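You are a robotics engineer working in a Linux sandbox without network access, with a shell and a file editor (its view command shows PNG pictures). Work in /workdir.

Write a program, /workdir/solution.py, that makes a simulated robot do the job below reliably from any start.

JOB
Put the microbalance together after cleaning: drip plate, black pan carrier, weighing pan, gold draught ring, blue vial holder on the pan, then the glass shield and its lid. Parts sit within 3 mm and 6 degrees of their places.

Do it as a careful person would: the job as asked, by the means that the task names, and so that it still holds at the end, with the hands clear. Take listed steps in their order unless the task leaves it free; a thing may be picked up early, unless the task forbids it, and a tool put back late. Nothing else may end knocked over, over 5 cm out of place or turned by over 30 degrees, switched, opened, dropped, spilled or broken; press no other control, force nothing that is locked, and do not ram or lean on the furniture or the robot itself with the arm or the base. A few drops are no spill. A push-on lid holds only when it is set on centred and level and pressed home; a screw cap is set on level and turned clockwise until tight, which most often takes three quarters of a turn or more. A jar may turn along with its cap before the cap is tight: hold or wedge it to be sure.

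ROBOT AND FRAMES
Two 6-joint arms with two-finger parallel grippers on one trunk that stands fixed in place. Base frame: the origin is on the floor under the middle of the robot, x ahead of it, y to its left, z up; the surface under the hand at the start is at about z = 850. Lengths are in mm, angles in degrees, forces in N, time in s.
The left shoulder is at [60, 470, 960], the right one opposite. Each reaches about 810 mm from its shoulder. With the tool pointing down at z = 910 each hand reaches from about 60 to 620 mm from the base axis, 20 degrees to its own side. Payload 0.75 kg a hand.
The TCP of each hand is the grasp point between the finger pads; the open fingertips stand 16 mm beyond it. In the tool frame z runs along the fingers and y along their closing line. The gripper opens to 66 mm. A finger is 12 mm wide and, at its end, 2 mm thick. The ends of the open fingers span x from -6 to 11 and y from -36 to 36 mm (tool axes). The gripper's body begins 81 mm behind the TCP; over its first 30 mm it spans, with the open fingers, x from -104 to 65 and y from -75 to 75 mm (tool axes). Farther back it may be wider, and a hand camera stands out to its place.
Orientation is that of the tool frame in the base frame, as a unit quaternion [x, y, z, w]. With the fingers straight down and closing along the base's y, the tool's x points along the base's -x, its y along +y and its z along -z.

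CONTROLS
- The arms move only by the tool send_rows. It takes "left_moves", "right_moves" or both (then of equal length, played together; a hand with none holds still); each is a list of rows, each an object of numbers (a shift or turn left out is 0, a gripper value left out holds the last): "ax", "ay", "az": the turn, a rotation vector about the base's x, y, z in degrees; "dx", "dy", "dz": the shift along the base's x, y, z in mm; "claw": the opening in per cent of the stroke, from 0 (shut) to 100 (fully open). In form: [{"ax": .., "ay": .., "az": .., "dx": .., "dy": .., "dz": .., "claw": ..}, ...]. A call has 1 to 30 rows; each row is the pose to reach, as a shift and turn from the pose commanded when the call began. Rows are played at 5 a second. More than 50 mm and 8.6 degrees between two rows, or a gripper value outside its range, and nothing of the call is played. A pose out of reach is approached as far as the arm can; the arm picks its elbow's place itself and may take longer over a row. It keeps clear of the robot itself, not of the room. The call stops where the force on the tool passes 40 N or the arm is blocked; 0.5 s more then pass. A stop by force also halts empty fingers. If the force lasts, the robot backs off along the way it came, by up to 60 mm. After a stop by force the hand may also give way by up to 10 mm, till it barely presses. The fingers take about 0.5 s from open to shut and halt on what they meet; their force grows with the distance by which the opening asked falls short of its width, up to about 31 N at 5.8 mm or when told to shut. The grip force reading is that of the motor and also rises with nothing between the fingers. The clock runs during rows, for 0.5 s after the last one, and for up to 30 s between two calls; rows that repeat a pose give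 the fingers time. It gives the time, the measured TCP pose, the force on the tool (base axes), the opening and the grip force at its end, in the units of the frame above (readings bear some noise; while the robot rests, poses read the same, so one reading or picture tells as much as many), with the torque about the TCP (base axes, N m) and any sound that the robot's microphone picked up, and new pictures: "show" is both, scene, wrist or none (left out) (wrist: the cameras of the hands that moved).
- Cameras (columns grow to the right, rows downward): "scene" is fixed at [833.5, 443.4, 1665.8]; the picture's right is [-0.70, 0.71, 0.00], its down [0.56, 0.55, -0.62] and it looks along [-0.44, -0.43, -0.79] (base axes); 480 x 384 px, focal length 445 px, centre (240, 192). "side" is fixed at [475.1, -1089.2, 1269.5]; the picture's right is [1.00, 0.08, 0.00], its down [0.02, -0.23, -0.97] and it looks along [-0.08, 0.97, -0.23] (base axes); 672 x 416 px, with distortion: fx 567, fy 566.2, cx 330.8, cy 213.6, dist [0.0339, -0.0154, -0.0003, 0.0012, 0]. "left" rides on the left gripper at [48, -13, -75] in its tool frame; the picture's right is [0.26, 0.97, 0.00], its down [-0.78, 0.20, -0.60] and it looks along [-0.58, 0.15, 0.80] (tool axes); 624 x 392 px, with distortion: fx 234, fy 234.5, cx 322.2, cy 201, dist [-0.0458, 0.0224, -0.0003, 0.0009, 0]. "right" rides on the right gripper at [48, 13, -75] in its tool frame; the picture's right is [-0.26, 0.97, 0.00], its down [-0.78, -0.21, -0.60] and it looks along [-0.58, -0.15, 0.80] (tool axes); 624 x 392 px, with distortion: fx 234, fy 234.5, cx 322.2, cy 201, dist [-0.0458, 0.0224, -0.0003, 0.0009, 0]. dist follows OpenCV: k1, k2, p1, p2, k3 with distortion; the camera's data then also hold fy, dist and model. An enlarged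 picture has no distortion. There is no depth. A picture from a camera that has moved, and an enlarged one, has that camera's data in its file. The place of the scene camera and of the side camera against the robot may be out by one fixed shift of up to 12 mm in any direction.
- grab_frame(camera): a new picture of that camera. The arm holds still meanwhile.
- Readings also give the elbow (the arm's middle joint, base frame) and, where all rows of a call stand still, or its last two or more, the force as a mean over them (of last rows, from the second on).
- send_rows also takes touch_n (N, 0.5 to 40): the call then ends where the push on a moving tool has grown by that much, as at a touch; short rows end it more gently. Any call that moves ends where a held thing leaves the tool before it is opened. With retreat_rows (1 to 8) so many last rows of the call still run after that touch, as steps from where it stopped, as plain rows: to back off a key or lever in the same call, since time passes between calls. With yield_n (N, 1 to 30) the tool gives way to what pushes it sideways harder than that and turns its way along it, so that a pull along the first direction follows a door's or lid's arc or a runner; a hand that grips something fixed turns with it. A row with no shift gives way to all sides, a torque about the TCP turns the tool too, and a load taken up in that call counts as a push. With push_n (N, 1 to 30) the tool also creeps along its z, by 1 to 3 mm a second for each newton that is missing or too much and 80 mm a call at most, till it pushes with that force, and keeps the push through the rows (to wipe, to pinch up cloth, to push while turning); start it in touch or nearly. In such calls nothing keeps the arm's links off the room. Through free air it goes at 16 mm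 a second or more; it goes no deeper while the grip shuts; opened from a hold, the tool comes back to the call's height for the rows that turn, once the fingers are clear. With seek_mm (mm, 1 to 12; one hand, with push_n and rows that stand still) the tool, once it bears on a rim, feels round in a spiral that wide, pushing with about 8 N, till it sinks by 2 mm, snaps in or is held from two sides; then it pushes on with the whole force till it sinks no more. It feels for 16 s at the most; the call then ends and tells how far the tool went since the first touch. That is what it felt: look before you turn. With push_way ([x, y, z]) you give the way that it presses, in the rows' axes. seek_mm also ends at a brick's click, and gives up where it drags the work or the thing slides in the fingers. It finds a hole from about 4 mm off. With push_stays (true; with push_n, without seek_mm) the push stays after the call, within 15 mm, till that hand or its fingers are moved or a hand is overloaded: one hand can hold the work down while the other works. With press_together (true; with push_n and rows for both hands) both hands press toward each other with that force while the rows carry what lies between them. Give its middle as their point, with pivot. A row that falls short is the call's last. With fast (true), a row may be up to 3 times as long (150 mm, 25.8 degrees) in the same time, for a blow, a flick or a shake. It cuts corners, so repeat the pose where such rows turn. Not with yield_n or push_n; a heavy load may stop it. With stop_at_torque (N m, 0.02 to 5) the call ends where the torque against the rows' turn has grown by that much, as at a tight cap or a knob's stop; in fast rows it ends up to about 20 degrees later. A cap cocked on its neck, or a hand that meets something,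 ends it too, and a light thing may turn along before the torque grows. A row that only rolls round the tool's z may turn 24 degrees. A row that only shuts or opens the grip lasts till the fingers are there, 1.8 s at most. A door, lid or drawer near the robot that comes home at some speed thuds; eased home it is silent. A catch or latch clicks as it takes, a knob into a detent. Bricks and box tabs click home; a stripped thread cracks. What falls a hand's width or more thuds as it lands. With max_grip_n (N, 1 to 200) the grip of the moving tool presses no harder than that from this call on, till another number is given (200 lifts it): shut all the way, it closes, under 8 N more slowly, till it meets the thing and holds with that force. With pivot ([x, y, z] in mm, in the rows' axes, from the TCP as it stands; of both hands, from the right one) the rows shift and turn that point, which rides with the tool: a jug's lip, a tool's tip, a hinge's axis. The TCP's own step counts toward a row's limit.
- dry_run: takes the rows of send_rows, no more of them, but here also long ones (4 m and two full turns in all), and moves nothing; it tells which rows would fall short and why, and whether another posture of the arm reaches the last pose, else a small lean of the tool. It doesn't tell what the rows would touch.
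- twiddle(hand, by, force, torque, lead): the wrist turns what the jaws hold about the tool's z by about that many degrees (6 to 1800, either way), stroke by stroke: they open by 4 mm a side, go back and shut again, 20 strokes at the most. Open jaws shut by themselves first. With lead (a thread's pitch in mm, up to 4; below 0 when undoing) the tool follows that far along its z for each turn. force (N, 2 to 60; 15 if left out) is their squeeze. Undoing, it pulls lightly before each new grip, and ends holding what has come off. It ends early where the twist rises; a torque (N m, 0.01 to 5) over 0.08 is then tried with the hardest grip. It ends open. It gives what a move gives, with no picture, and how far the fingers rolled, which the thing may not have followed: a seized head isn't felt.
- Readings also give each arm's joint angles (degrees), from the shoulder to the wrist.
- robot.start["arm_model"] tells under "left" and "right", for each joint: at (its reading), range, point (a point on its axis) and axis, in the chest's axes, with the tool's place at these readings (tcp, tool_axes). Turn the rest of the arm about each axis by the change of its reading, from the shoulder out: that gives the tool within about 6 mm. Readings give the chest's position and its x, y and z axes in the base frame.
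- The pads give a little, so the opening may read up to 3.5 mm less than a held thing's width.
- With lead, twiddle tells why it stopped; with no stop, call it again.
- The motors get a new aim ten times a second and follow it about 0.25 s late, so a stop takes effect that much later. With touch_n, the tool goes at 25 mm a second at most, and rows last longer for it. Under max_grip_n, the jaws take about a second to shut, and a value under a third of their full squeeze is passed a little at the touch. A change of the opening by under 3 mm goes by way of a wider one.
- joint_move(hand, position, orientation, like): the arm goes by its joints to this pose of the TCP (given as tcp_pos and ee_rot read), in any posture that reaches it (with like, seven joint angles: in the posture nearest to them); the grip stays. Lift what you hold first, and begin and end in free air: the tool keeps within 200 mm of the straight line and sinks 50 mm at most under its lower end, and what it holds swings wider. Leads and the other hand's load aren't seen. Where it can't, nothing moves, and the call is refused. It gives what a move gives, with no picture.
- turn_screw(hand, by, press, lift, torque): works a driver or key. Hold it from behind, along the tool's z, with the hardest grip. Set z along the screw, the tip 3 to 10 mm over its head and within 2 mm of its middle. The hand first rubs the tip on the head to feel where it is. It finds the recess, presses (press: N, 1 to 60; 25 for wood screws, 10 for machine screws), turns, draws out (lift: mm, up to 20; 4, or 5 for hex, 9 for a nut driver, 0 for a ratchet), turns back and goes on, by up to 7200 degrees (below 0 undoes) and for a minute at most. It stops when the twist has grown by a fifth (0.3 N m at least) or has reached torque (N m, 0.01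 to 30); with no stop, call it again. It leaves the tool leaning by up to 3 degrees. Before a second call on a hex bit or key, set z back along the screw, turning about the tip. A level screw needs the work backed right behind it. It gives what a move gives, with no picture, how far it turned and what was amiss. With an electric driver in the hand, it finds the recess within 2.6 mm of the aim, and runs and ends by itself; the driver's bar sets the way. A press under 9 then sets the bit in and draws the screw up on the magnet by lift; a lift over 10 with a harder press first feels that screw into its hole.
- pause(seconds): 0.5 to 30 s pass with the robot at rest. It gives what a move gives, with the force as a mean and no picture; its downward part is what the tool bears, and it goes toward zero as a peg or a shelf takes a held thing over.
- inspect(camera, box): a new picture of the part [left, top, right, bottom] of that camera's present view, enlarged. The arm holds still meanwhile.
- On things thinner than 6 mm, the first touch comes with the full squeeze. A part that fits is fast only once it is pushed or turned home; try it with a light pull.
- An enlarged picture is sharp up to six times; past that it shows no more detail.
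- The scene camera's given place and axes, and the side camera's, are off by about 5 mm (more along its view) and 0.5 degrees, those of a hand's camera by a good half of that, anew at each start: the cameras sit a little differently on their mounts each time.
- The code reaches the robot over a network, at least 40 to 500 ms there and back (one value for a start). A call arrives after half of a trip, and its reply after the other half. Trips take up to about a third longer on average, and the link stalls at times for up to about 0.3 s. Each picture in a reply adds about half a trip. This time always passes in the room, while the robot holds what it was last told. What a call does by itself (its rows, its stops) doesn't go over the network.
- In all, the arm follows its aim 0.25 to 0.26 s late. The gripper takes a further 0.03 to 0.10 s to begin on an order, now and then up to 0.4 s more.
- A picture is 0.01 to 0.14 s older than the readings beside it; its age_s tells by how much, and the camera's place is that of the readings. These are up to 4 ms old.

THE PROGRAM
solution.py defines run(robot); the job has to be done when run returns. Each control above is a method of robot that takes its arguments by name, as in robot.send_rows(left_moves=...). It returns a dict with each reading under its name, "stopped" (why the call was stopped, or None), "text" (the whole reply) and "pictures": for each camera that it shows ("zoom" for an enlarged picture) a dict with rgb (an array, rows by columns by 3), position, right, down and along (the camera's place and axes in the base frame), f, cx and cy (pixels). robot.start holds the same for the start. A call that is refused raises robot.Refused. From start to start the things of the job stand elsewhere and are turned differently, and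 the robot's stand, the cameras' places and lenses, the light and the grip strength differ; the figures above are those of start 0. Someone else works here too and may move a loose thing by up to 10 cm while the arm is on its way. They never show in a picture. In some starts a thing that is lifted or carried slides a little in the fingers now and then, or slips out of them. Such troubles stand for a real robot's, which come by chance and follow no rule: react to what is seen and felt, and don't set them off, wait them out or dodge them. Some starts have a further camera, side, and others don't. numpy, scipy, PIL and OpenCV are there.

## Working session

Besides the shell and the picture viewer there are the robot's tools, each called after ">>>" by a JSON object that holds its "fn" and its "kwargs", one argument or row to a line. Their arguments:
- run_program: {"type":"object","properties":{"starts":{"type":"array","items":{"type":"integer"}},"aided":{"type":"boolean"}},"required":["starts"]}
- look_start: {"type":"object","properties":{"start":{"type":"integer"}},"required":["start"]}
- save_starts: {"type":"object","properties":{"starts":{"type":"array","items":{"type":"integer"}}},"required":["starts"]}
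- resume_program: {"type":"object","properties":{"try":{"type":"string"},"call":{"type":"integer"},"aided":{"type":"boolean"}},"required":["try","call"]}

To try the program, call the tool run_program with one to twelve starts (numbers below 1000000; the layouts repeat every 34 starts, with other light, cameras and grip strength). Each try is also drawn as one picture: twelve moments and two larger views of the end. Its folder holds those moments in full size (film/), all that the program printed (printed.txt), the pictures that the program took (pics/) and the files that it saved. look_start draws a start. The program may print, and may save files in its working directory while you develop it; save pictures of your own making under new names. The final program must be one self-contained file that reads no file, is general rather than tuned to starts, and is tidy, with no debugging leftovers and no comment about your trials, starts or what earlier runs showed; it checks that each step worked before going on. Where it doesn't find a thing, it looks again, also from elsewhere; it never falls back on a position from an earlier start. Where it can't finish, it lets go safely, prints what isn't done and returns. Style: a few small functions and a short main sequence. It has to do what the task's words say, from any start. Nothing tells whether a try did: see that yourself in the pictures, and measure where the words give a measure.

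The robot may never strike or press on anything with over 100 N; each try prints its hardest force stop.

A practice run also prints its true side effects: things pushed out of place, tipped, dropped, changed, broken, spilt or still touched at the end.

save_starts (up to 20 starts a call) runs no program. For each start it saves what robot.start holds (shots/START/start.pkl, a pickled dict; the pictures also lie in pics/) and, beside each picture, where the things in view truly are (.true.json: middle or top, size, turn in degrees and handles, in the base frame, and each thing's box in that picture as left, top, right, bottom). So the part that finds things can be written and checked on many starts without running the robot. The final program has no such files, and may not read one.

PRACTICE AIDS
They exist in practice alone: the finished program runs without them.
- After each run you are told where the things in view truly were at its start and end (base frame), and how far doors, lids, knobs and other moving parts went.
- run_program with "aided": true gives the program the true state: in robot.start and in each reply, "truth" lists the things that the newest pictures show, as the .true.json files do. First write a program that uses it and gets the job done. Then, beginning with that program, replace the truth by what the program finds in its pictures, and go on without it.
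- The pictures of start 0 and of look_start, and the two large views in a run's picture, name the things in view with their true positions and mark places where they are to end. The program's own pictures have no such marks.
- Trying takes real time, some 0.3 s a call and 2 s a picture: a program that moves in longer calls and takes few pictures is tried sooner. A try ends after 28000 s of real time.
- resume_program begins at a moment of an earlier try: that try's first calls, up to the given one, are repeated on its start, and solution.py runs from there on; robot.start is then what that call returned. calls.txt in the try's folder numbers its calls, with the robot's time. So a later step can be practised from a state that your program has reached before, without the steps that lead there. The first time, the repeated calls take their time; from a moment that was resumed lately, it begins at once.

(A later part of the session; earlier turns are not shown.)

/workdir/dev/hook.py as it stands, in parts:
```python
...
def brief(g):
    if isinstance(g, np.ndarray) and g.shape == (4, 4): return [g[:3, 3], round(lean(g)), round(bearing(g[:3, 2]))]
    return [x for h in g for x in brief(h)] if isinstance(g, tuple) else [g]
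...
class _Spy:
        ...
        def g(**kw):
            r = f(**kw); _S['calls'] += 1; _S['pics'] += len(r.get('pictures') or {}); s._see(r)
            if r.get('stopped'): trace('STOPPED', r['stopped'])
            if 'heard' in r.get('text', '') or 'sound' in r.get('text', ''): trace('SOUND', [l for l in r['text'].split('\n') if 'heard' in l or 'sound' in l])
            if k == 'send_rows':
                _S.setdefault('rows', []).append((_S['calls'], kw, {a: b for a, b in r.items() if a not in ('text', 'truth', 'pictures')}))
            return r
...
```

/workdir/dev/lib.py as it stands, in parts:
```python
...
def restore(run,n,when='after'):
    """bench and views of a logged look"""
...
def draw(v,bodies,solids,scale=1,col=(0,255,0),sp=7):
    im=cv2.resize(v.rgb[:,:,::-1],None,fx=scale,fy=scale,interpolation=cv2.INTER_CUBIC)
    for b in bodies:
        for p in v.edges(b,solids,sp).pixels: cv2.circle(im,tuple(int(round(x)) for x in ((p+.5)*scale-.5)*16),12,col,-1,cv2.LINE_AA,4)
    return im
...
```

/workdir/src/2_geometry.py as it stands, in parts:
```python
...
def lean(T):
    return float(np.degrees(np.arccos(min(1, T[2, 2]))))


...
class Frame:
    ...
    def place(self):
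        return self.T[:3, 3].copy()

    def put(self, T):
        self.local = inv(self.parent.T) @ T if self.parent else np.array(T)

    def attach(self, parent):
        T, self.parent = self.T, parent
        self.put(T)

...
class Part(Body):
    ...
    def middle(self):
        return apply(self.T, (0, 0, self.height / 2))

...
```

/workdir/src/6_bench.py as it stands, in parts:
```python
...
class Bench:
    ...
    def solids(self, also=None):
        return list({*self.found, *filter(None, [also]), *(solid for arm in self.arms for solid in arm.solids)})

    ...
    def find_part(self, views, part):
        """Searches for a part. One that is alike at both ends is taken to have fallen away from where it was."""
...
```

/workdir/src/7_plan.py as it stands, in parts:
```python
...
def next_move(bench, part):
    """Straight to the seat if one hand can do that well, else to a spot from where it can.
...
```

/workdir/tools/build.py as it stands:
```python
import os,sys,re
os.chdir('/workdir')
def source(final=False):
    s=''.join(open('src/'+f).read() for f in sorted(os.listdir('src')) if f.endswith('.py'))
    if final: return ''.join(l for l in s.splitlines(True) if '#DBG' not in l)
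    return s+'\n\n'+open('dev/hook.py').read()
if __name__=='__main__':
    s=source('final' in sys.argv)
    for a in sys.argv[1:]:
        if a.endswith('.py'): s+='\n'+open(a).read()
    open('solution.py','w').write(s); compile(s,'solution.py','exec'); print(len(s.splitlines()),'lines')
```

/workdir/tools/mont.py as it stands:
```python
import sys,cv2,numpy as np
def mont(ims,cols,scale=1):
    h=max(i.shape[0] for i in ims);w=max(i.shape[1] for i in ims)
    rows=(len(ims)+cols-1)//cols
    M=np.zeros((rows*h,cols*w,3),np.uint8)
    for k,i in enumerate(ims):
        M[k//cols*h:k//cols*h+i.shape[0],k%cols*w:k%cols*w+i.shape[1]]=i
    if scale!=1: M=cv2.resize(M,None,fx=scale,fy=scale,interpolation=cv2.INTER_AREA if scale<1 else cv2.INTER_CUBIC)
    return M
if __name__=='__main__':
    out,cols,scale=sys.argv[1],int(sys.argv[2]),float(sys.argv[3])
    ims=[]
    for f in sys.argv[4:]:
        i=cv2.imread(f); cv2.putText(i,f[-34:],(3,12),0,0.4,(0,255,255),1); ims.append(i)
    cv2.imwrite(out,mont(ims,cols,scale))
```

```bash
cd /workdir && cat src/7_*.py src/8_*.py; cat dev/hook.py
```

```text
# ---------------------------------------------------------------- choosing grips and ways

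TILTS = (10, 20, 30, 35, 40, 45, 50, 55, 60, 70, 90, 130, 135)
CLEAR, WELL_CLEAR = 15, 26  # the room that a hand needs when it has just been sighted, and on its way
Move = namedtuple('Move', 'cost arm grip start end')


def grips(part, slant):
    """Poses of the tool in the frame of a part that leans that far. The more it tilts, the less deep it grips."""
    shape = part.shape
    tilts = [tilt for tilt in TILTS if slant - 60 <= tilt <= max(60, 0 if shape.wall else slant + 5)]
    for tilt, side, roll in itertools.product(tilts, (1, -1) if shape.wall else (0,), (0, 180)[:1 + (slant > 35)]):
        axes, pad = euler('YZ', 180 - tilt, roll), shape.pad
        if side:
            pad = max(pad, part.height - 0.45 * (70 - tilt))
        if tilt > 90:
            pad = min(pad, part.height - 9)
        yield pose([0, side * shape.wall, pad] - axes @ PAD, axes)


def spun(T):
    """The poses that a part has as well when it has this one."""
    return [T @ pose(axes=euler('Z', spin)) for spin in range(0, 360, 15)]


def laid(part, place, slant):
    return [part.lying(place, slant, heading) for heading in range(0, 360, 15)]


def strain(q):
    """What a posture costs for being near the joints' limits, full stretch or a straight wrist."""
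    spare = np.array([q[2] - 20, 150 - q[2], q[4] - 15, 120 - q[4], 100 - abs(q[3]), 160 - abs(q[5]), 78 - q[1]])
    return np.inf if spare.min() < 0 else (((18 - spare[:4]).clip(0) / 5) ** 2).sum()


def best_hold(bench, arm, part, grip, poses):
    """The cheapest of the part's poses to hold it in: the cost, and the pose of the tool."""
    def ease(T):
        heading = (bearing(T[:3, 1]) - bearing(T[:3, 3] - arm.shoulder) + 90) % 360 - 180
        stretch = norm(arm.wrist(raised(T, part.shape.hover - part.shape.seat + 10))) - REACH
        return (strain(arm.joints(T)) + (heading / 35) ** 2 + ((160 - lean(T)) / 14) ** 2 + (12 * T[2, 1]) ** 2
                + 8 * max(0, stretch + 4))

    others, points = bench.resting(but=part) + [bench.room], arm.skin(part.shape.jaw)
    far = norm(points - PAD, axis=1)
    wanted, best = np.minimum(2 + 0.12 * far, CLEAR), (np.inf, None)
    for cost, T in sorted(((ease(T @ grip), T @ grip) for T in poses), key=lambda hold: hold[0]):
        if cost < min(best[0], 150):
            placed = apply(T, points)
            gap = np.minimum(gaps(placed, others), bench.room.distance(placed + 70 * UP))
            if norm((poses[0][:3, 3] - bench.balance.place)[:2]) < 40:
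                gap[far < 25] = CLEAR
            cost += max(0, (wanted - gap).max()) ** 2 / 2 + 200 * (gap.min() < 0.5)
            best = min(best, (cost, T), key=lambda hold: hold[0])
    return best


def best_move(bench, part, start, ends):
    """The cheapest way for one hand to take the part from a pose to one of some others."""
    best = Move(np.inf, None, None, None, None)
    starts = spun(pose(start[:3, 3], euler('ZY', bearing(start[:3, 2]), lean(start))))
    for arm, grip in itertools.product(bench.arms, grips(part, lean(start))):
        cost, holds = 3 * sum(move.arm is arm and np.allclose(move.grip, grip) for move in part.failed) ** 2, []
        for poses in (starts, ends):
            if cost < best.cost:
                more, T = best_hold(bench, arm, part, grip, poses)
                cost, holds = cost + more, holds + [T]
        if cost < best.cost:
            best = Move(cost, arm, grip, *holds)
    return best


def free_spots(bench, part, count=5):
    """Places on the bench that both arms reach and where the part would stand clear of everything."""
    (x0, y0), (x1, y1) = WORKTOP + np.array([[20], [-20]]) + part.radius * np.array([[1], [-1]])
    spots = apply(bench.balance.T, box(np.arange(x0, x1, 10), np.arange(y0, y1, 10), [0]))
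    room = np.min([gaps(spots + z * UP, bench.resting(but=part)) for z in (8, 40)], axis=0) - part.radius
    far = np.max([norm((spots - arm.shoulder)[:, :2], axis=1) for arm in bench.arms], axis=0)
    chosen = []
    for i in np.argsort(far - 4 * room.clip(0, 50)):
        if room[i] > 14 and all(norm(spots[i] - spot) > 45 for spot in chosen) and len(chosen) < count:
            chosen.append(spots[i])
    return chosen


def next_move(bench, part):
    """Straight to the seat if one hand can do that well, else to a spot from where it can.

    A fallen part is stood up on the bench first, or if no hand can do that, laid so that one can.
    """
    seat = spun(pose(bench.seat(part)))
    starts = [(0, part.T)] + [(40, part.reversed())] * (part.fallen and part.name in ALIKE_AT_BOTH_ENDS)
    best = Move(np.inf, None, None, None, None) if part.fallen else best_move(bench, part, part.T, seat)
    spots = free_spots(bench, part) if best.cost > 15 else []
    for slant, (cost, start), spot in itertools.product((0, 90) if part.fallen else (0,), starts, spots):
        cost += 15 + slant / 2
        move = best_move(bench, part, start, laid(part, spot, slant)) if cost < best.cost else best
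        if cost + move.cost < best.cost:
            then = best_move(bench, part, move.end @ inv(move.grip), spun(pose(spot)) if slant else seat)
            best = min(best, move._replace(cost=cost + move.cost + then.cost), key=lambda move: move.cost)
    if best.cost > 250:
        raise Trouble('no hand can get at the ' + part.name)
    trace('plan', part.name, best.arm.side, 'cost', round(best.cost, 1), 'to', *brief(best.end @ inv(best.grip)), 'tilt', round(180 - lean(best.grip)), 'from', *brief(best.start @ inv(best.grip)), best.arm.joints(best.start), best.arm.joints(best.end))  #DBG
    return best


def clearance(bench, arm, poses):
    points = arm.skin(arm.opening, arm.load)
    return gaps(np.vstack([apply(T, points) for T in poses]), bench.resting() + [bench.room]).min()


def backed_off(bench, arm, T, way=UP):
    """The nearest pose from T in that direction at which the hand and its load are well clear of everything."""
    poses = {far: arm.within_reach(pose(unit(way) * far) @ T) for far in range(0, 160, 5)}
    return poses[max(poses, key=lambda far: min(WELL_CLEAR, clearance(bench, arm, [poses[far]])) - far / 15)]


def route(bench, arm, goal, level, back):
    """A way up to a level, across (drawn in by `back` at the middle) and down; and the room that it leaves."""
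    start = arm.tool.T
    first, last = (arm.within_reach(raised(T, max(0, level - T[2, 3]))) for T in (start, goal))
    a, b = arm.joints(first), arm.joints(last)
    middle = arm.true_pose((a + b) / 2)
    middle = arm.joints(pose((*(-back * unit(arm.wrist(middle)[:2])), 0)) @ middle)
    rise, fall = arm.line(start, first), arm.line(last, goal)
    room = [WELL_CLEAR, clearance(bench, arm, map(arm.true_pose, np.linspace([a, middle], [middle, b], 16).reshape(-1, 6)))]
    for end, way in ((start, rise), (goal, fall)):
        tight = max(0, CLEAR - clearance(bench, arm, [end]))
        room.append(clearance(bench, arm, map(arm.true_pose, way)) + tight + WELL_CLEAR - CLEAR)
    return [*rise, middle, b, *fall], min(room)


def travel(bench, arm, goal):
    """Moves the hand to the goal: an empty one high over all parts, a loaded one slowly and as low as is clear."""
    lowest = min(arm.tool.place[2], goal[2, 3]) if arm.load else BENCH_Z + 150
    ways = {(up, back): route(bench, arm, goal, lowest + up, back) for up in range(0, 240, 20) for back in (0, 70)}
    up, back = max(ways, key=lambda way: ways[way][1] - sum(way) / 30)
    path, room = ways[up, back]
    trace('travel', arm.side, up, back, round(room, 1))  #DBG
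    if room < 3:
        raise Trouble('there is no clear way for the %s hand' % arm.side)
    arm.drive(path, 16 if arm.load else 32)
    trace('    left', arm.miss(goal, PAD))  #DBG


def fly_over(bench, arm, place):
    """Brings the hand to where its camera looks down on a place and all round it."""
    poses = [pose((*place[:2], BENCH_Z), euler('ZY', bearing(place - arm.shoulder), 180 - tilt)) @ pose((0, 0, -200))
             for tilt in (45, 30, 15, 0)]
    T = min(poses, key=lambda T: strain(arm.joints(T)) + abs(lean(T) - 160) / 10)
    travel(bench, arm, backed_off(bench, arm, T, -T[:3, 2]))


def park(bench, arm):
    """Draws the arm back to where it is out of the other's way and hides least from the fixed cameras."""
    outward = np.sign(arm.shoulder[1])
    worktop = box(np.arange(220, 640, 40), np.arange(-280, 520, 40), [BENCH_Z + 30])

    def hidden(q):
        arm.pose_links(q)
        return sum(np.any([solid.hides(worktop, camera.place) for solid in arm.links], axis=0).sum()
                   for camera in bench.cameras) + abs(q[0]) / 10

    q = min((np.array([outward * turn, -12, 100, 0, 92, 0]) for turn in (0, 30, 60, 90)), key=hidden)
    arm.pose_links(arm.q)
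    if abs(q - arm.q).max() > 8:
        travel(bench, arm, arm.true_pose(q))


# ---------------------------------------------------------------- handling

def holds(arm, part):
    return max(0.4, part.shape.width - 3.5) < arm.opening < part.shape.width + 2.5


def level_at(arm, place):
    """The pose of the tool that holds its load level at a place, turned as it is now."""
    part = arm.load
    T = twist(unit(np.cross(part.T[:3, 2], UP)) * lean(part.T), 0, part.place) @ arm.tool.T
    return pose(place - part.place) @ T


def rise(bench, arm):
    arm.drive(arm.line(arm.tool.T, backed_off(bench, arm, arm.tool.T)), step=8)


def close_on(arm, part):
    """Shuts the jaws, which square the part up between them."""
    arm.jaws(0)
    trace('grip', part.name, arm.opening, apply(inv(part.T), apply(arm.tool.T, PAD)))  #DBG
    if not holds(arm, part):
        arm.jaws(part.shape.jaw)
        raise Trouble('the hand missed the ' + part.name)
    arm.load = part
    part.attach(arm.tool)
    axis, pad = part.local[:3, 2], apply(inv(part.local), PAD)
    part.local = twist(np.cross([0, 1, 0], axis) * np.degrees(axis[1]), 0, PAD) @ part.local
    aside = apply(part.local, (0, 0, pad[2]))[1]
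    part.local = pose((0, np.sign(aside) * part.shape.wall - aside, 0)) @ part.local


def let_go(arm):
    part, arm.load = arm.load, None
    part.attach(None)
    arm.jaws(min(part.shape.jaw, part.shape.width + 8))


def pick(bench, part, move):
    """Comes down on the part along its axis, or on a fallen one along the fingers, grips it and lifts it clear."""
    def above(far):
        return pose(up * far) @ part.T @ move.grip

    arm, shape = move.arm, part.shape
    part.put(move.start @ inv(move.grip))
    up = -move.start[:3, 2] if part.fallen else part.T[:3, 2]
    over = np.argmax(part.distance([apply(above(far), PAD) for far in range(99)]) > 10.5)
    arm.jaws(shape.jaw)
    if not arm.sighted:
        fly_over(bench, arm, part.place)
        bench.sight_hand(arm)
    travel(bench, arm, backed_off(bench, arm, above(over), UP - move.start[:3, 2]))
    bench.sight_part(arm, part, ROUGH)
    arm.shift(above(over + 4), PAD)
    bench.sight_part(arm, part, FINE)
    arm.home_in(above(over), PAD, min(1.5, (shape.jaw - shape.width) / 3))
    arm.lower(above(0), PAD, 9, up)
    if norm(arm.miss(above(0), PAD)) > 4:
        arm.shift(above(over), PAD)
        raise Trouble('the fingers do not get round the ' + part.name)
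    close_on(arm, part)
    rise(bench, arm)
    if not holds(arm, part):
        raise Trouble('the %s slipped out' % part.name)


def put(bench, part, move):
    """Carries the part over its place, levels it and lowers it under the cameras' eyes, and lets go when it is down."""
    arm, shape, place = move.arm, part.shape, (move.end @ inv(move.grip))[:3, 3]
    on_seat = place[2] > BENCH_Z + 20
    hover, entry = (shape.hover - shape.seat, shape.entry - shape.seat) if on_seat else (18, 2)
    travel(bench, arm, backed_off(bench, arm, raised(move.end, hover + 10)))
    bench.sight_load(arm, place, ROUGH)
    arm.home_in(level_at(arm, place + UP * hover), part.local[:3, 3], 1.5)
    arm.lower(level_at(arm, place + UP * (entry + 7)), part.local[:3, 3], stride=12)
    for _ in range(4):
        bench.sight_load(arm, place, FINE)
        arm.home_in(level_at(arm, place + UP * (entry + 4)), part.local[:3, 3], 0.7 if on_seat else 3)
        arm.lower(level_at(arm, place), part.local[:3, 3], stride=5)
        bench.sight_load(arm, place, FINE)
        if part.place[2] < place[2] + 2:
            break
        trace('BLOCKED', part.place - place)  #DBG
        arm.shift(raised(arm.tool.T, place[2] + entry + 7 - part.place[2]), PAD, give=2, step=4)
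    else:
        raise Trouble('the %s does not go home' % part.name)
    let_go(arm)
    part.put(pose(np.r_[part.place[:2], place[2]]))
    rise(bench, arm)
    if on_seat:
        bench.check_home(arm, part)


def lay_down(bench, arm, goal):
    """Puts the held part on the bench by feel."""
    travel(bench, arm, backed_off(bench, arm, goal))
    arm.lower(raised(goal, -6), PAD, stride=8)
    let_go(arm)


def set_aside(bench, arm):
    """Puts the held part on a free spot, upright if the grip allows."""
    part, spots = arm.load, free_spots(bench, arm.load)
    for slant in (0, 90):
        cost, goal = min((best_hold(bench, arm, part, inv(part.local), laid(part, spot, slant)) for spot in spots),
                         key=lambda hold: hold[0], default=(np.inf, None))
        if cost < 150:
            return lay_down(bench, arm, goal)
    raise Trouble('there is no room to put the %s down' % part.name)


def clear_hands(bench):
    """Empties the hands and draws them back."""
    for arm in bench.arms:
        if arm.load and arm.opening > 0.4:
            set_aside(bench, arm)
        elif arm.load:
            bench.found.remove(arm.load)
            let_go(arm)
        park(bench, arm)


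def search_by_hand(bench, part):
    """Looks for a part through the hands' cameras, from over one stretch of the worktop after another."""
    for place in apply(bench.balance.T, box([-60, -200], [-200, 0, 220, 420], [0])):
        arm = min(bench.arms, key=lambda arm: norm(place - arm.shoulder))
        arm.jaws(STROKE)
        fly_over(bench, arm, place)
        bench.find_part([bench.sight_hand(arm)], part)
        park(bench, arm)
        if part in bench.found:
            return
    raise Trouble('the %s is not to be found' % part.name)


def survey(bench):
    if bench.balance not in bench.found:
        bench.find_balance([camera.look() for camera in bench.cameras])
    bench.update(bench.overview())


def bring(bench, part):
    """Takes the part to its seat, or to a spot from where the next move can."""
    if part not in bench.found:
        search_by_hand(bench, part)
    move = next_move(bench, part)
    part.failed.append(move)
    pick(bench, part, move)
    if lean(move.end @ inv(move.grip)) > 45:
        lay_down(bench, move.arm, move.end)
    else:
        put(bench, part, move)
    part.failed.pop()


def run(robot):
    bench, troubles = Bench(robot), 0
    for _ in range(45):
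        try:
            clear_hands(bench)
            survey(bench)
            waiting = [part for part in bench.parts if not part.home]
            if not waiting or troubles >= 15:
                break
            bring(bench, waiting[0])
        except (Trouble, robot.Refused) as trouble:
            trace('TROUBLE', trouble)  #DBG
            print(trouble)
            troubles += 1
    missing = [part.name for part in bench.parts if not part.home]
    print('Not in place: ' + ', '.join(missing) if missing else 'The balance is put together.')
# ======== development hooks (not in the final program)
import pickle as _pk, time as _time, traceback as _tb, io as _io
np.set_printoptions(suppress=True, precision=1, linewidth=220)
_S = dict(n=0, log=None, robot=None, calls=0, pics=0, truth={})
def trace(*a):
    if _S['log'] is None: _S['log'] = open('trace.txt', 'w')
    print(f"[{_S['calls']}]", *a, file=_S['log'], flush=True)
def brief(g):
    if isinstance(g, np.ndarray) and g.shape == (4, 4): return [g[:3, 3], round(lean(g)), round(bearing(g[:3, 2]))]
    return [x for h in g for x in brief(h)] if isinstance(g, tuple) else [g]
class _P(_pk.Pickler):
    def persistent_id(self, o):
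        if isinstance(o, _Spy): return 'robot'
    def reducer_override(self, o):
        if type(o) is View:
            ok, png = cv2.imencode('.png', o.rgb)
            return (dict, (dict(kind='View', png=png.tobytes(), f=o.f, centre=o.centre, camera=o.camera),))
        return NotImplemented
def _frames(bench):
    d = {'balance': bench.balance, **{p.name: p for p in bench.parts}, **{c.name: c for c in bench.cameras}}
    for a in bench.arms: d.update({a.side + '.read': a.read, a.side + '.tool': a.tool, a.side: a.camera})
    return d
def _state(bench, views):
    F = _frames(bench); name = {id(f): k for k, f in F.items()}
    return dict(frames={k: (f.local.copy(), name.get(id(f.parent))) for k, f in F.items()},
                arms={a.side: (a.opening, a.q.copy(), a.load and a.load.name) for a in bench.arms},
                views=[(v.camera.name, v.f, v.centre, cv2.imencode('.png', v.rgb)[1].tobytes()) for v in views],
                truth=dict(_S['truth']), calls=_S['calls'], found=[name[id(b)] for b in bench.found], home=[p.name for p in bench.parts if p.home])
def before(tag, bench, views, *args):
    _S['before'] = dict(_state(bench, []), args=[getattr(a, 'side', None) or getattr(a, 'name', None) or a for a in args if not isinstance(a, np.ndarray)] + [a for a in args if isinstance(a, np.ndarray)])
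def shown(tag, bench, views, bodies, arm=None):
    _S['n'] += 1
    st = _state(bench, views); st['tag'] = tag; st['before'] = _S.pop('before', None)
    _pk.dump(st, open(f"look{_S['n']:03d}.pkl", 'wb'))
    solids = bench.solids()
    txt = ' '.join(f"{getattr(b, 'name', 'balance').split()[-1]}:" + ','.join('%.2f' % match([v], [b], solids) for v in views) for b in bodies)
    if arm: txt += f' bias {arm.tool.local[:3, 3]} {turn_between(np.eye(4), arm.tool.local)}'
    if arm and arm.load:
        p = arm.load; t = _S['truth'].get(p.name); tb = _S['truth'].get('microbalance')
        txt += f' part {p.place - bench.balance.place} lean {lean(p.T):.1f} pad {apply(inv(pose(p.place, p.T[:3,:3] @ euler("Z", bearing((inv(p.T) @ arm.tool.T)[:3, 1]) - 90))), apply(arm.tool.T, PAD))} tilt {180 - lean(inv(p.local)):.1f} roll {np.degrees(np.arcsin(p.local[1, 2])):.1f}'
        if t and tb: txt += f" TRUE {np.array(t['centre']) - p.T[:3, 2] * p.height / 2 - [tb['centre'][0] + 28, tb['centre'][1], 850]} {t['tilt']}"
    trace(f"look{_S['n']}", tag, txt)
class _Spy:
    def __init__(s, robot): s._r = robot; s.start = robot.start; s.Refused = robot.Refused; s._see(robot.start)
    def _see(s, r):
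        for t in r.get('truth') or []:
            o = _S['truth'].get(t['name']); _S['truth'][t['name']] = t
            if o and 'foot_top_z' in t and t['foot_top_z'][0] < 853 and o['foot_top_z'][0] < 853 and norm(np.subtract(o['centre'], t['centre'])) > 3: trace('MOVED', t['name'], o['centre'], t['centre'], t['tilt'])
    def __getattr__(s, k):
        f = getattr(s._r, k)
        def g(**kw):
            r = f(**kw); _S['calls'] += 1; _S['pics'] += len(r.get('pictures') or {}); s._see(r)
            if r.get('stopped'): trace('STOPPED', r['stopped'])
            if 'heard' in r.get('text', '') or 'sound' in r.get('text', ''): trace('SOUND', [l for l in r['text'].split('\n') if 'heard' in l or 'sound' in l])
            if k == 'send_rows':
                _S.setdefault('rows', []).append((_S['calls'], kw, {a: b for a, b in r.items() if a not in ('text', 'truth', 'pictures')}))
            return r
        return g
_run = run
def run(robot):
    t0 = _time.time(); c0 = _time.process_time()
    try: _run(_Spy(robot))
    except Exception: trace(_tb.format_exc()); print(_tb.format_exc()[-600:])
    _pk.dump(_S.get('rows'), open('rows.pkl', 'wb'))
    print(f"calls {_S['calls']} pics {_S['pics']} real {_time.time() - t0:.0f} cpu {_time.process_time() - c0:.0f}")
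```

```bash
cd /workdir && cat dev/lib.py dev/show.py dev/digest.py dev/t_flow.py; ls dev runs
```

```text
import sys,os,pickle,types,glob,json,time
os.chdir('/workdir'); sys.path[:0]=['tools']
from build import source
from mont import mont
exec(compile(source(),'solution_dev','exec'))
_S['log']=sys.stdout
def truth_of(s):
    T={}
    for f in glob.glob(f'shots/{s}/pics/*.true.json'):
        for t in json.load(open(f))['things']: T[t['name']]=t
    return T
def start_of(s): return pickle.load(open(f'shots/{s}/start.pkl','rb'))
def true_bench(s):
    b=Bench(types.SimpleNamespace(start=start_of(s))); t=truth_of(s)
    b.balance.put(pose(np.r_[t['microbalance']['centre'][:2], BENCH_Z] + [28, 0, 0]))
    for p in b.parts: p.put(pose(np.r_[t[p.name]['centre'][:2], BENCH_Z]))
    b.found=[b.balance]+b.parts
    return b
_B={}
def restore(run,n,when='after'):
    """bench and views of a logged look"""
    st=pickle.load(open(f'runs/{run}/look{n:03d}.pkl','rb'))
    if 'b' not in _B: _B['b']=Bench(types.SimpleNamespace(start=start_of(0))); _B['cams']={c.name:c for c in _B['b'].cameras}
    b=_B['b']; S=st['before'] if when=='before' and st.get('before') else st
    b.cameras=[c for k,c in _B['cams'].items() if k in S['frames']]
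    F=_frames(b)
    for k,(T,par) in S['frames'].items():
        F[k].local=T.copy()
        if isinstance(F[k],Part): F[k].parent=F[par] if par else None
    for a in b.arms:
        a.opening,a.q,ld=S['arms'][a.side]; a.load=F[ld] if ld else None; a.pose_links(a.q)
        for f,s in zip(a.fingers,(1,-1)): f.local=pose((0,s*a.opening/2,0))
    b.found=[F[k] for k in S['found']] if 'found' in S else [b.balance]+b.parts
    for p in b.parts: p.home=p.name in S.get('home',[])
    V=[View(dict(f=f,cx=c[0]+.5,cy=c[1]+.5,rgb=cv2.imdecode(np.frombuffer(p,np.uint8),1)),F[nm]) for nm,f,c,p in st['views']]
    return b,V,st
def draw(v,bodies,solids,scale=1,col=(0,255,0),sp=7):
    im=cv2.resize(v.rgb[:,:,::-1],None,fx=scale,fy=scale,interpolation=cv2.INTER_CUBIC)
    for b in bodies:
        for p in v.edges(b,solids,sp).pixels: cv2.circle(im,tuple(int(round(x)) for x in ((p+.5)*scale-.5)*16),12,col,-1,cv2.LINE_AA,4)
    return im
def scat(x,y,c=None,title='',W=260,H=200,xl=None,yl=None):
    x,y=np.array(x,float),np.array(y,float); im=np.full((H,W,3),255,np.uint8)
    xl=xl or np.percentile(x,[1,99])+np.array([-1,1])*.05*np.ptp(x); yl=yl or np.percentile(y,[1,99])+np.array([-1,1])*.05*np.ptp(y)
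    f=lambda a,b:(int(np.clip((a-xl[0])/(xl[1]-xl[0]+1e-9),-1,2)*W),int(H-np.clip((b-yl[0])/(yl[1]-yl[0]+1e-9),-1,2)*H))
    cv2.line(im,f(0,yl[0]),f(0,yl[1]),(200,200,200)); cv2.line(im,f(xl[0],0),f(xl[1],0),(200,200,200))
    c=np.zeros(len(x)) if c is None else np.array(c,float); col=cv2.applyColorMap(np.uint8((c-c.min())/(np.ptp(c)+1e-9)*255),cv2.COLORMAP_JET)[:,0]
    for a,b,k in zip(x,y,col): cv2.circle(im,f(a,b),2,k.tolist(),-1)
    cv2.putText(im,'%s x[%.2f %.2f] y[%.2f %.2f]'%(title,*xl,*yl),(2,10),0,.35,(0,0,0)); cv2.rectangle(im,(0,0),(W-1,H-1),(0,0,0)); return im
exec(open('/workdir/dev/lib.py').read())
# show.py run cols scale n[:view][r] ...
run,cols,scale=sys.argv[1],int(sys.argv[2]),float(sys.argv[3]); ims=[]
for a in sys.argv[4:]:
    raw=a.endswith('r'); a=a.rstrip('r'); r=run
    if '/' in a: r,a=a.split('/')
    n,_,k=a.partition(':'); b,V,st=restore(r,int(n))
    for i,v in enumerate(V):
        if not k or str(i) in k:
            im=draw(v,[] if raw else [b.balance]+b.parts,b.solids(),scale); cv2.putText(im,f'{n} {st["tag"]}',(3,12),0,.45,(0,0,255),1); ims.append(im)
cv2.imwrite('view/a.png',mont(ims,cols))
import sys,re,glob,os
# digest.py run [starts]: one line per step
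val=lambda k,t:re.search(k+r' (\S+)',t).group(1)
vec=lambda k,t:re.search(k+r' \[(.*?)\]',t).group(1)
for d in sorted(glob.glob(f'/workdir/runs/{sys.argv[1]}_start*')):
    if sys.argv[2:] and d.split('start')[-1] not in sys.argv[2:]: continue
    print('==',os.path.basename(d)); line=''; g=[]; sh=0
    for l in open(d+'/trace.txt'):
        m=re.match(r'\[(\d+)\]\s+(.*)',l)
        if not m: print(l.rstrip()[:200]); continue
        n,t=m.groups(); w=t.split()
        if w[0]=='guess': g.append(float(w[-1])); continue
        if w[0]=='shift': sh+=1; continue
        if w[0] in('joints','left','search'): continue
        pre=f' s{sh}' if sh else ''; sh=0
        if w[0]=='plan':
            print(line); line=f"[{n}] {w[2]} {w[3][0].upper()}{val('tilt',t)}{'' if float(vec('to',t).split()[2])>870 else ' RELAY'}"
        elif w[0]=='travel': line+=pre+(f' room{w[-1]}' if float(w[-1])<20 else '')
        elif w[0].startswith('look'):
            k=w[0][4:]; sc=f'{max(g):.2f}'[1:]+(f'x{len(g)}' if len(g)>1 else '') if g else ''; g=[]
            if w[1]=='sight_part': line+=f'{pre} P{k}{sc}'
            elif w[1]=='sight_load':
                p=[float(x) for x in re.search(r'part \[(.*?)\]',t).group(1).split()]; tr=re.search(r'TRUE \[(.*?)\]',t)
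                e=max(abs(a-float(b)) for a,b in zip(p,tr.group(1).split())) if tr else 0
                line+=f"{pre} L{k}{sc}({p[0]:.1f},{p[1]:.1f},{p[2]:.0f} l{float(val('lean',t)):.0f} t{float(val('tilt',t)):.0f}{f' ERR{e:.1f}' if e>1.3 else ''})"
            elif w[1]=='released': line+=f' R{k}{sc}'
            elif w[1]!='update': line+=f'{pre} {w[1]}{k}{sc}'
        elif w[0]=='grip': line+=f'{pre} G{w[3]}'
        elif w[0]=='result': line+=' => '+re.sub(r'\s+',' ',' '.join(w[3:]))
        else: line+=f'{pre} <<{n} '+re.sub(r'\s+',' ',t)[:110]+'>>'
    print(line)
exec(open('/workdir/dev/lib.py').read())
# the whole sequence with an ideal arm and no pictures
import traceback
V='-v' in sys.argv
_S['log']=sys.stdout if V else open(os.devnull,'w')
class Fake:
    Refused=KeyError
    def __init__(s,st):
        s.start=st; s.cmd={k:pose(st[k+'_tcp_pos'],Rotation.from_quat(st[k+'_ee_rot']).as_matrix()) for k in('left','right')}; s.w={'left':66,'right':66}; s.rows=0; s.calls=0; s.worst=99
    def rep(s):
        r={'stopped':None}
        for k,T in s.cmd.items(): r.update({k+'_tcp_pos':T[:3,3],k+'_ee_rot':Rotation.from_matrix(T[:3,:3]).as_quat(),k+'_gripper_width':s.w[k],k+'_joint angles':[0]*7})
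        return r
    def joint_move(s,**k): return s.rep()
    def send_rows(s,**kw):
        s.calls+=1
        for k in('left','right'):
            rows=kw.get(k+'_moves')
            if not rows: continue
            s.rows+=len(rows); assert len(rows)<=30
            T0=s.cmd[k]; P=T0
            for r in rows:
                g=lambda n:r.get(n,0)
                T=twist([g('ax'),g('ay'),g('az')],np.array([g('dx'),g('dy'),g('dz')]),T0[:3,3])@T0
                assert norm((T-P)[:3,3])<50 and norm(turn_between(P,T))<8.6,(norm((T-P)[:3,3]),norm(turn_between(P,T)))
                P=T
                if 'claw' in r:
                    s.w[k]=r['claw']*.66
                    if r['claw']==0: s.w[k]=[p for p in s.b.parts if not p.home][0].shape.width-1
            s.cmd[k]=P
        return s.rep()
Arm.led=lambda self,q,sense:q
def sp(self,arm,part,d): arm.sighted=True
def ch(self,arm,part): part.home=True
Bench.sight_part=sp; Bench.sight_hand=lambda s,a:sp(s,a,0,0); Bench.sight_load=lambda *a:None; Bench.check_home=ch
def survey(b):
    for p in b.parts:
        if not p.home and lean(p.T)>45 and p.failed==[] and abs(lean(p.T)-90)<12: p.put(p.lying(np.r_[p.middle[:2],850],min(p.shape.slants,key=lambda a:abs(a-90)),bearing(p.T[:3,2])))
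_B0=Bench; _tr=travel
def travel(b,a,g):
    t=time.process_time(); _tr(b,a,g); F.tt=max(getattr(F,'tt',0),time.process_time()-t)
_trace=trace
def trace(*a):
    if a[0]=='plan': out.append(f"{a[2] and a[2][0].upper()}{a[10]}{'_' if a[7] else ''}({a[4]:.0f})")
    if a[0]=='travel' and a[4]<20: out.append(f'[room {a[4]:.0f}]')
    if a[0]=='TROUBLE': out.append('!!'+str(a[1]))
    _trace(*a)
for s in [int(a) for a in sys.argv[1:] if a.isdigit()] or range(34):
    F=Fake(start_of(s)); out=[]; t0=time.time()
    def Bench(robot):
        b=_B0(robot); t=truth_of(s); F.b=b
        b.balance.put(pose(np.r_[t['microbalance']['centre'][:2], BENCH_Z] + [28, 0, 0]))
        for p in b.parts: p.put(pose(np.r_[t[p.name]['centre'][:2], BENCH_Z]))
        if '-t' in sys.argv:
            R=np.random.default_rng(s)
            for p in b.parts:
                if p.shape.slants: p.put(p.lying(p.place,R.choice(p.shape.slants),R.uniform(0,360))); out.append(f'{lean(p.T):.0f}')
        b.found=[b.balance]+b.parts; return b
    import io,contextlib
    try:
        with contextlib.redirect_stdout(io.StringIO()) if not V else contextlib.nullcontext(): _run(F)
    except Exception: traceback.print_exc()
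    print(f'{s:2d}',*out,f'| rows {F.rows} calls {F.calls} {time.time()-t0:.0f}s travel {F.tt:.1f}s',flush=True)
dev:
a1.py
a2.py
a3.py
a4.py
a5.py
a6.py
arm_x.py
b1.py
b2.py
bias.pkl
c1.py
c2.py
c3.py
c4.py
c5.py
c6.py
digest.py
e1.py
e2.py
e20.py
e3.py
f1.py
f2.py
f3.py
g1.py
g2.py
geo.py
h1.py
hook.py
kin.py
lib.py
o1.py
rows.py
show.py
t_det.py
t_false.py
t_flow.py
t_plan.py
t_sur.py
vis.py
xlib.py

runs:
003_start5
004_start5
005_start5
006_start17
006_start2
006_start26
006_start32
006_start5
007_start17
007_start5
008_start2
009_start0
009_start15
009_start17
009_start21
009_start26
009_start3
009_start32
009_start9
010_start0
010_start15
010_start17
010_start26
011_start1
011_start15
011_start17
011_start21
011_start32
011_start9
012_start1
012_start10
012_start11
012_start13
012_start15
012_start16
012_start23
012_start29
012_start4
012_start6
012_start7
012_start8
```

```bash
cd /workdir && cat dev/t_sur.py dev/t_false.py; ls runs/012_start10 | head -20; ls runs/009_start9 | tr '\n' ' '
```

```text
exec(open('/workdir/dev/lib.py').read())
cv2.setNumThreads(1)
mode=sys.argv[1]; shown=lambda *a:None
G=[]
def trace(*a):
    if 'guess' in a[0]: G.append(a[1:])
    if 'search' in a[0]: G.append(a[1])
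for s in map(int,sys.argv[2:]):
    t0=time.time(); G.clear(); t=truth_of(s); b=Bench(types.SimpleNamespace(start=start_of(s)))
    if 'o' in mode: b.cameras=b.cameras[:1]
    if 's' in mode: b.cameras=b.cameras[1:]
    try: b.find_balance([c.first for c in b.cameras])
    except Trouble as e: print(s,e,G); continue
    off=b.balance.place[:2]-t['microbalance']['centre'][:2]-[28,0]; out='%d off %s %s'%(s,off,[g[1] for g in G]); G.clear()
    V=[c.first for c in b.cameras]
    if 'z' in mode:
        st=pickle.load(open(f'runs/009_start{s}/look001.pkl','rb')); C={c.name:c for c in b.cameras}
        V=[View(dict(f=f,cx=c[0]+.5,cy=c[1]+.5,rgb=cv2.imdecode(np.frombuffer(p,np.uint8),1)),C[nm]) for nm,f,c,p in st['views'] if nm in C]
        for a in b.arms: a.pose_links(st['arms'][a.side][1]); a.read.local=st['frames'][a.side+'.read'][0]
    b.calibrate(V); b.update(V)
    sc={}
    for g in G:
        if isinstance(g,str): k=g; sc[k]=[]
        else: sc[k].append(g)
    for p in b.parts:
        tr=np.r_[t[p.name]['centre'][:2]+off,850]; e=norm(p.place-tr)
        wrong=max([x for pl,x in sc[p.name] if norm(pl-tr)>15]+[0])
        out+=' | %s %s %.2f (%.2f)'%(p.name.split()[1][:4],'%.1f'%e if p in b.found else 'MISS',b.credit(V,p) if p in b.found else 0,wrong)+('!!' if e>6 else '')
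    print(out,'%.0fs'%(time.time()-t0),flush=True)
exec(open('/workdir/dev/lib.py').read())
# scores of the best false find for parts that are no longer on the bench
import io
for run in sys.argv[1:]:
    ns=[int(l.split('look')[1].split()[0]) for l in open(f'runs/{run}/trace.txt') if ' update ' in l]
    b,V,st=restore(run,ns[-1]); out=[]
    for p in b.parts:
        if not p.home: continue
        T=p.T; _S['log']=io.StringIO(); b.found.remove(p); b.find_part(V,p)
        sc=[float(l.split()[-1]) for l in _S['log'].getvalue().splitlines()]
        out.append(f"{p.name.split()[1]} {max(sc):.2f}" + (f' {p.place.round()}' if max(sc)>.33 else ''))
        p.put(T)
        if p not in b.found: b.found.append(p)
    print(run,*out,sep=' | ',flush=True)
calls.txt
film
film.png
look001.pkl
look002.pkl
look003.pkl
look004.pkl
look005.pkl
look006.pkl
look007.pkl
look008.pkl
look009.pkl
look010.pkl
look011.pkl
look012.pkl
look013.pkl
look014.pkl
look015.pkl
look016.pkl
look017.pkl
calls.txt film film.png look001.pkl look002.pkl look003.pkl look004.pkl look005.pkl look006.pkl look007.pkl look008.pkl look009.pkl look010.pkl look011.pkl look012.pkl look013.pkl look014.pkl look015.pkl look016.pkl look017.pkl look018.pkl look019.pkl look020.pkl look021.pkl look022.pkl look023.pkl look024.pkl look025.pkl look026.pkl look027.pkl look028.pkl look029.pkl look030.pkl look031.pkl look032.pkl look033.pkl look034.pkl look035.pkl look036.pkl look037.pkl look038.pkl look039.pkl pics printed.txt rows.pkl solution.py trace.txt 
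```

```bash
cd /workdir && grep -n "update\|TROUBLE\|SOUND\|MOVED" runs/009_start9/trace.txt | cut -c1-170 | tail -20; python dev/show.py 009_start9 3 0.9 38r 39r
```

```text
220:[188] MOVED glass shield [304.0, 129.0, 900.0] [307.0, 127.0, 900.0] 0
221:[188] TROUBLE the hand does not hold the glass shield 0.0
239:[210] TROUBLE a move was stopped: stopped in row 11 (right hand): the held thing left the tool; the commanded pose is now the measured one 0.0
```

View /workdir/view/a.png

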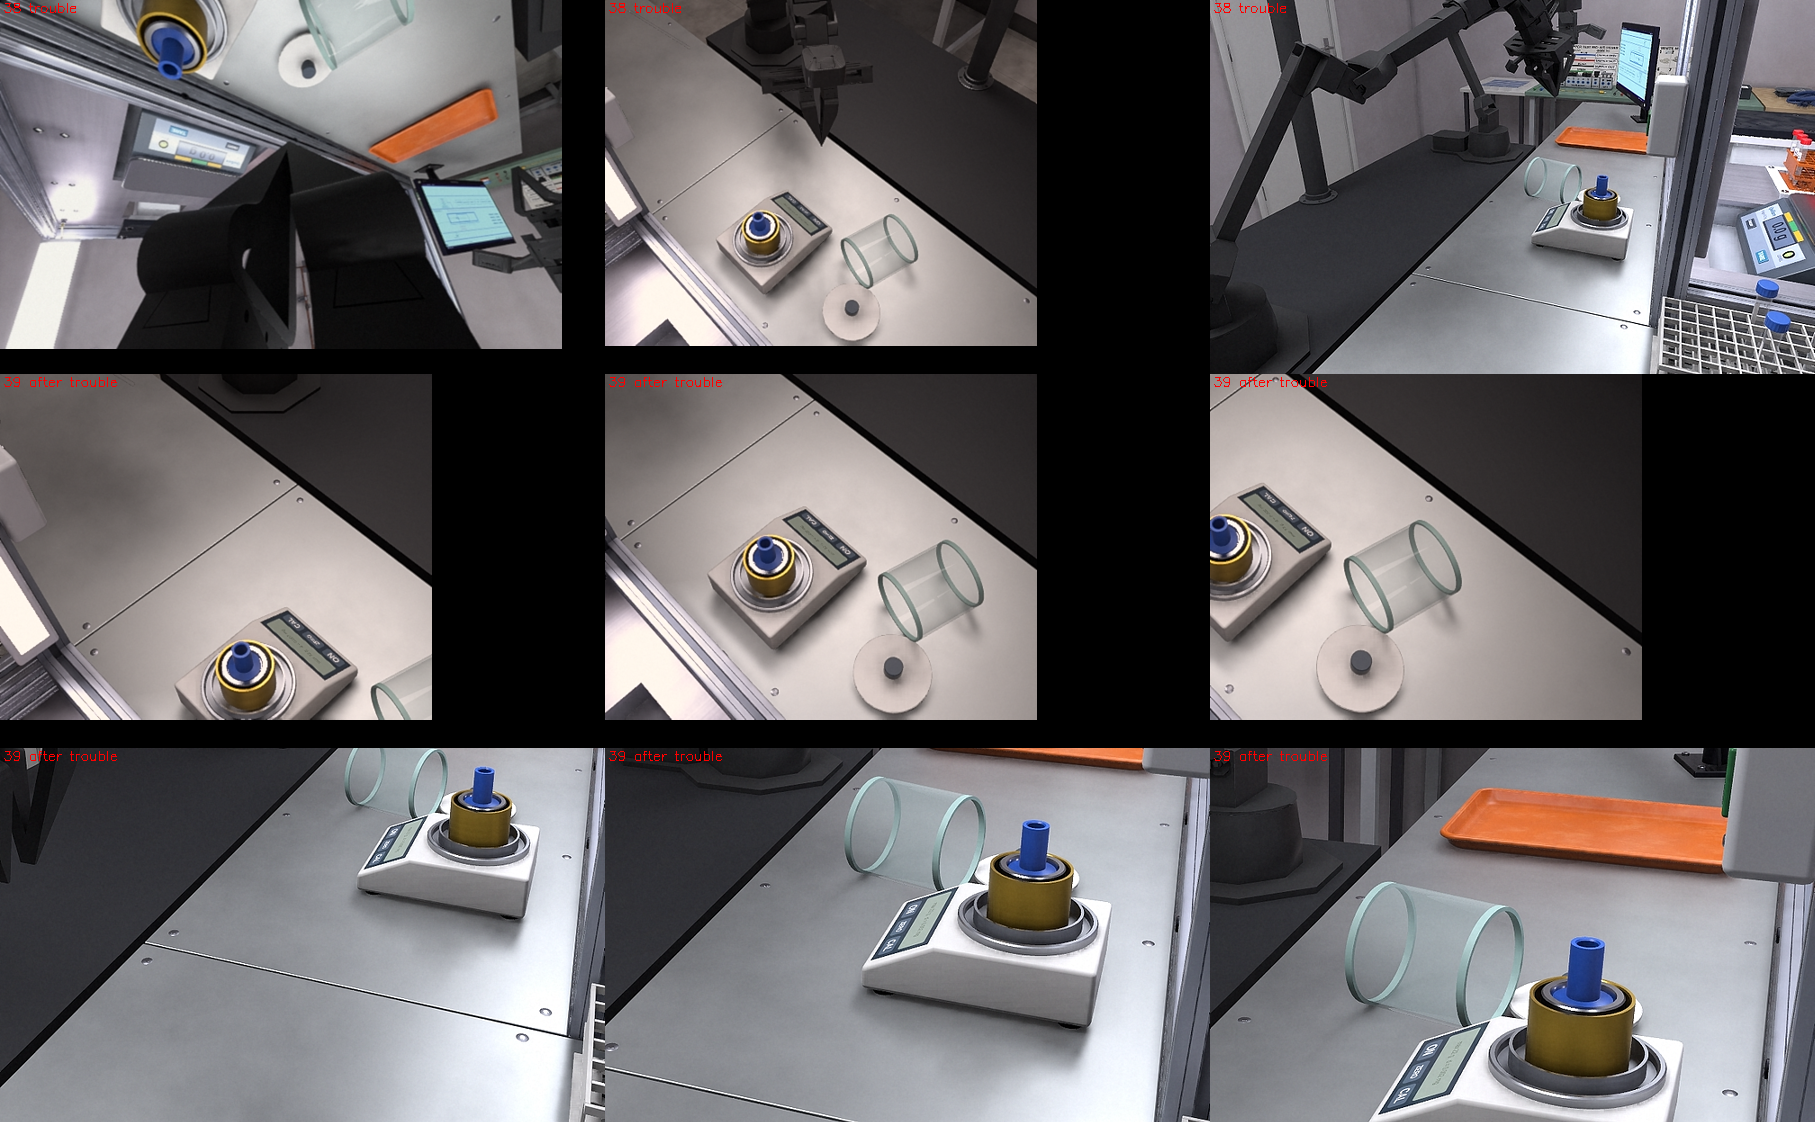

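```bash
cd /workdir && cat > dev/t_fall.py <<'E'
exec(open('/workdir/dev/lib.py').read())
run,n,name=sys.argv[1],int(sys.argv[2]),sys.argv[3]
b,V,st=restore(run,n)
p=[p for p in b.parts if name in p.name][0]
if p.parent: p.attach(None)
for a in b.arms: a.load=None
if p in b.found: b.found.remove(p)
print('was',*brief(p.T), st['truth'].get(p.name))
t=time.process_time(); b.find_part(V,p); print('cpu',time.process_time()-t,p in b.found,*brief(p.T),p.middle)
cv2.imwrite('view/a.png',mont([draw(v,[p],b.solids(p),.8) for v in V],3))
if '-p' in sys.argv:
    for q in b.parts: q.home=q.place[2]>890 and q is not p
    t=time.process_time(); m=next_move(b,p); print(time.process_time()-t)
E
python dev/t_fall.py 009_start9 39 shield -p
```

```text
was [352.  150.1 832. ] 0 0 {'name': 'glass shield', 'centre': [352.0, 150.0, 898.0], 'size': [96.0, 96.0, 100.0], 'yaw': 75.0, 'tilt': 90, 'foot_top_z': [832.0, 964.0]}
[0]     guess [360.  168.1 850. ] 0 0 0 0.15
[0]     guess [352.  140.1 850. ] 0 0 0 0.14
[0]     guess [ 502.  -187.9  850. ] 0 0 0 0.13
[0]     guess [ 546.  -273.9  850. ] 0 0 0 0.09
[0]     guess [488.  506.1 850. ] 0 0 0 0.12
[0]     guess [ 470.  -193.9  850. ] 0 0 0 0.13
[0]     guess [305.1 167.2 898.2] 90 -20 0.04 0.69
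cpu 89.502007153 True [304.3 163.2 897.6] 90 -15 [352.6 150.2 897.6]
[0] plan glass shield left cost 47.9 to [266.2  98.3 850. ] 0 9 tilt 60 from [304.3 163.2 897.6] 90 -15 [-35.2  58.2  40.1  -8.8 111.6 -23.4] [ -74.1    7.1  126.3   92.9   38.6 -123.7]
1.8596479350000124
```

```bash
cd /workdir && cat > dev/t_false2.py <<'E'
exec(open('/workdir/dev/lib.py').read())
cv2.setNumThreads(1)
# best false score of the full search, per part
run,n=sys.argv[1],int(sys.argv[2]); b,V,st=restore(run,n); G=[]
def trace(*a):
    if 'guess' in a[0]: G.append((a[-1],a[-2],p.middle.round(),round(lean(p.T))))
_bo=best_of
def best_of(f,g,r,least,enough=0): return _bo(f,g,r,least,9)
for p in b.parts:
    if sys.argv[3:] and not any(k in p.name for k in sys.argv[3:]): continue
    T=p.T; mid=p.middle; G.clear(); t=time.process_time(); b.found.remove(p); b.find_part(V,p)
    wrong=sorted([g for g in G if norm(g[2]-mid)>30],key=lambda g:-g[0])[:2]; near=sorted([g for g in G if 4<norm(g[2]-mid)<=30 or norm(g[2]-mid)<=4 and g[3]>10],key=lambda g:-g[0])[:1]
    print(p.name,'home' if p.home else '', 'best',max(g[0] for g in G),'n',len(G),'wrong',wrong,'near',near,'%.0fs'%(time.process_time()-t),flush=True)
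    p.put(T)
    if p not in b.found: b.found.append(p)
E
grep -n " update " runs/012_start4/trace.txt | cut -c1-60 | head -12; (timeout 560 python dev/t_false2.py 012_start4 1 carrier holder plate lid > /tmp/a.txt &  timeout 560 python dev/t_false2.py 012_start4 1 weighing ring shield > /tmp/b.txt; wait); cat /tmp/a.txt /tmp/b.txt
```

```text
22:[13] look1 update balance:0.67,0.63,0.65,0.56,0.64,0.66 s
108:[63] look9 update balance:0.73,0.71,0.71,0.60,0.64,0.68 
182:[107] look17 update balance:0.73,0.71,0.73,0.62,0.66,0.6
242:[147] look24 update balance:0.76,0.74,0.76,0.61,0.65,0.6
332:[198] look31 update balance:0.77,0.76,0.77,0.64,0.67,0.7
386:[237] look38 update balance:0.77,0.76,0.77,0.64,0.68,0.7
465:[283] look45 update balance:0.74,0.74,0.74,0.67,0.71,0.7
drip plate  best 0.72 n 37 wrong [(0.37, 0.04, array([537., 308., 854.]), 2), (0.37, 0.1, array([521.,  58., 912.]), 25)] near [(0.23, 0, array([ 543., -129.,  857.]), 0)] 40s
pan carrier  best 0.81 n 40 wrong [(0.61, 0.04, array([579.,  66., 865.]), 57), (0.56, 0.04, array([510., 105., 870.]), 80)] near [(0.51, 0.04, array([359.,  35., 866.]), 58)] 41s
vial holder  best 0.72 n 37 wrong [(0.43, 0.04, array([348., -85., 864.]), 102), (0.35, 0.04, array([514., 122., 865.]), 100)] near [] 32s
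shield lid  best 0.71 n 36 wrong [(0.39, 0.04, array([391., 196., 860.]), 5), (0.38, 0.04, array([390., 196., 860.]), 3)] near [(0.24, 0, array([534., 285., 866.]), 0)] 31s
weighing pan  best 0.76 n 37 wrong [(0.69, 0.04, array([486.,  95., 874.]), 101), (0.67, 0.04, array([513.,  96., 876.]), 101)] near [(0.76, 0.04, array([284., 191., 857.]), 180)] 40s
draught ring  best 0.73 n 32 wrong [(0.63, 0.04, array([441.,  14., 884.]), 104), (0.63, 0.04, array([441.,  11., 887.]), 76)] near [(0.4, 0.04, array([364., -82., 870.]), 82)] 50s
glass shield  best 0.74 n 34 wrong [(0.43, 0.04, array([562.,  50., 897.]), 2), (0.37, 0.04, array([507., -49., 900.]), 1)] near [(0.37, 0.04, array([391., 195., 901.]), 90)] 134s
shield lid  best 0.71 n 36 wrong [(0.39, 0.04, array([392., 196., 862.]), 2), (0.39, 0.1, array([532.,  38., 910.]), 3)] near [(0.24, 0, array([534., 285., 866.]), 0)] 33s
```

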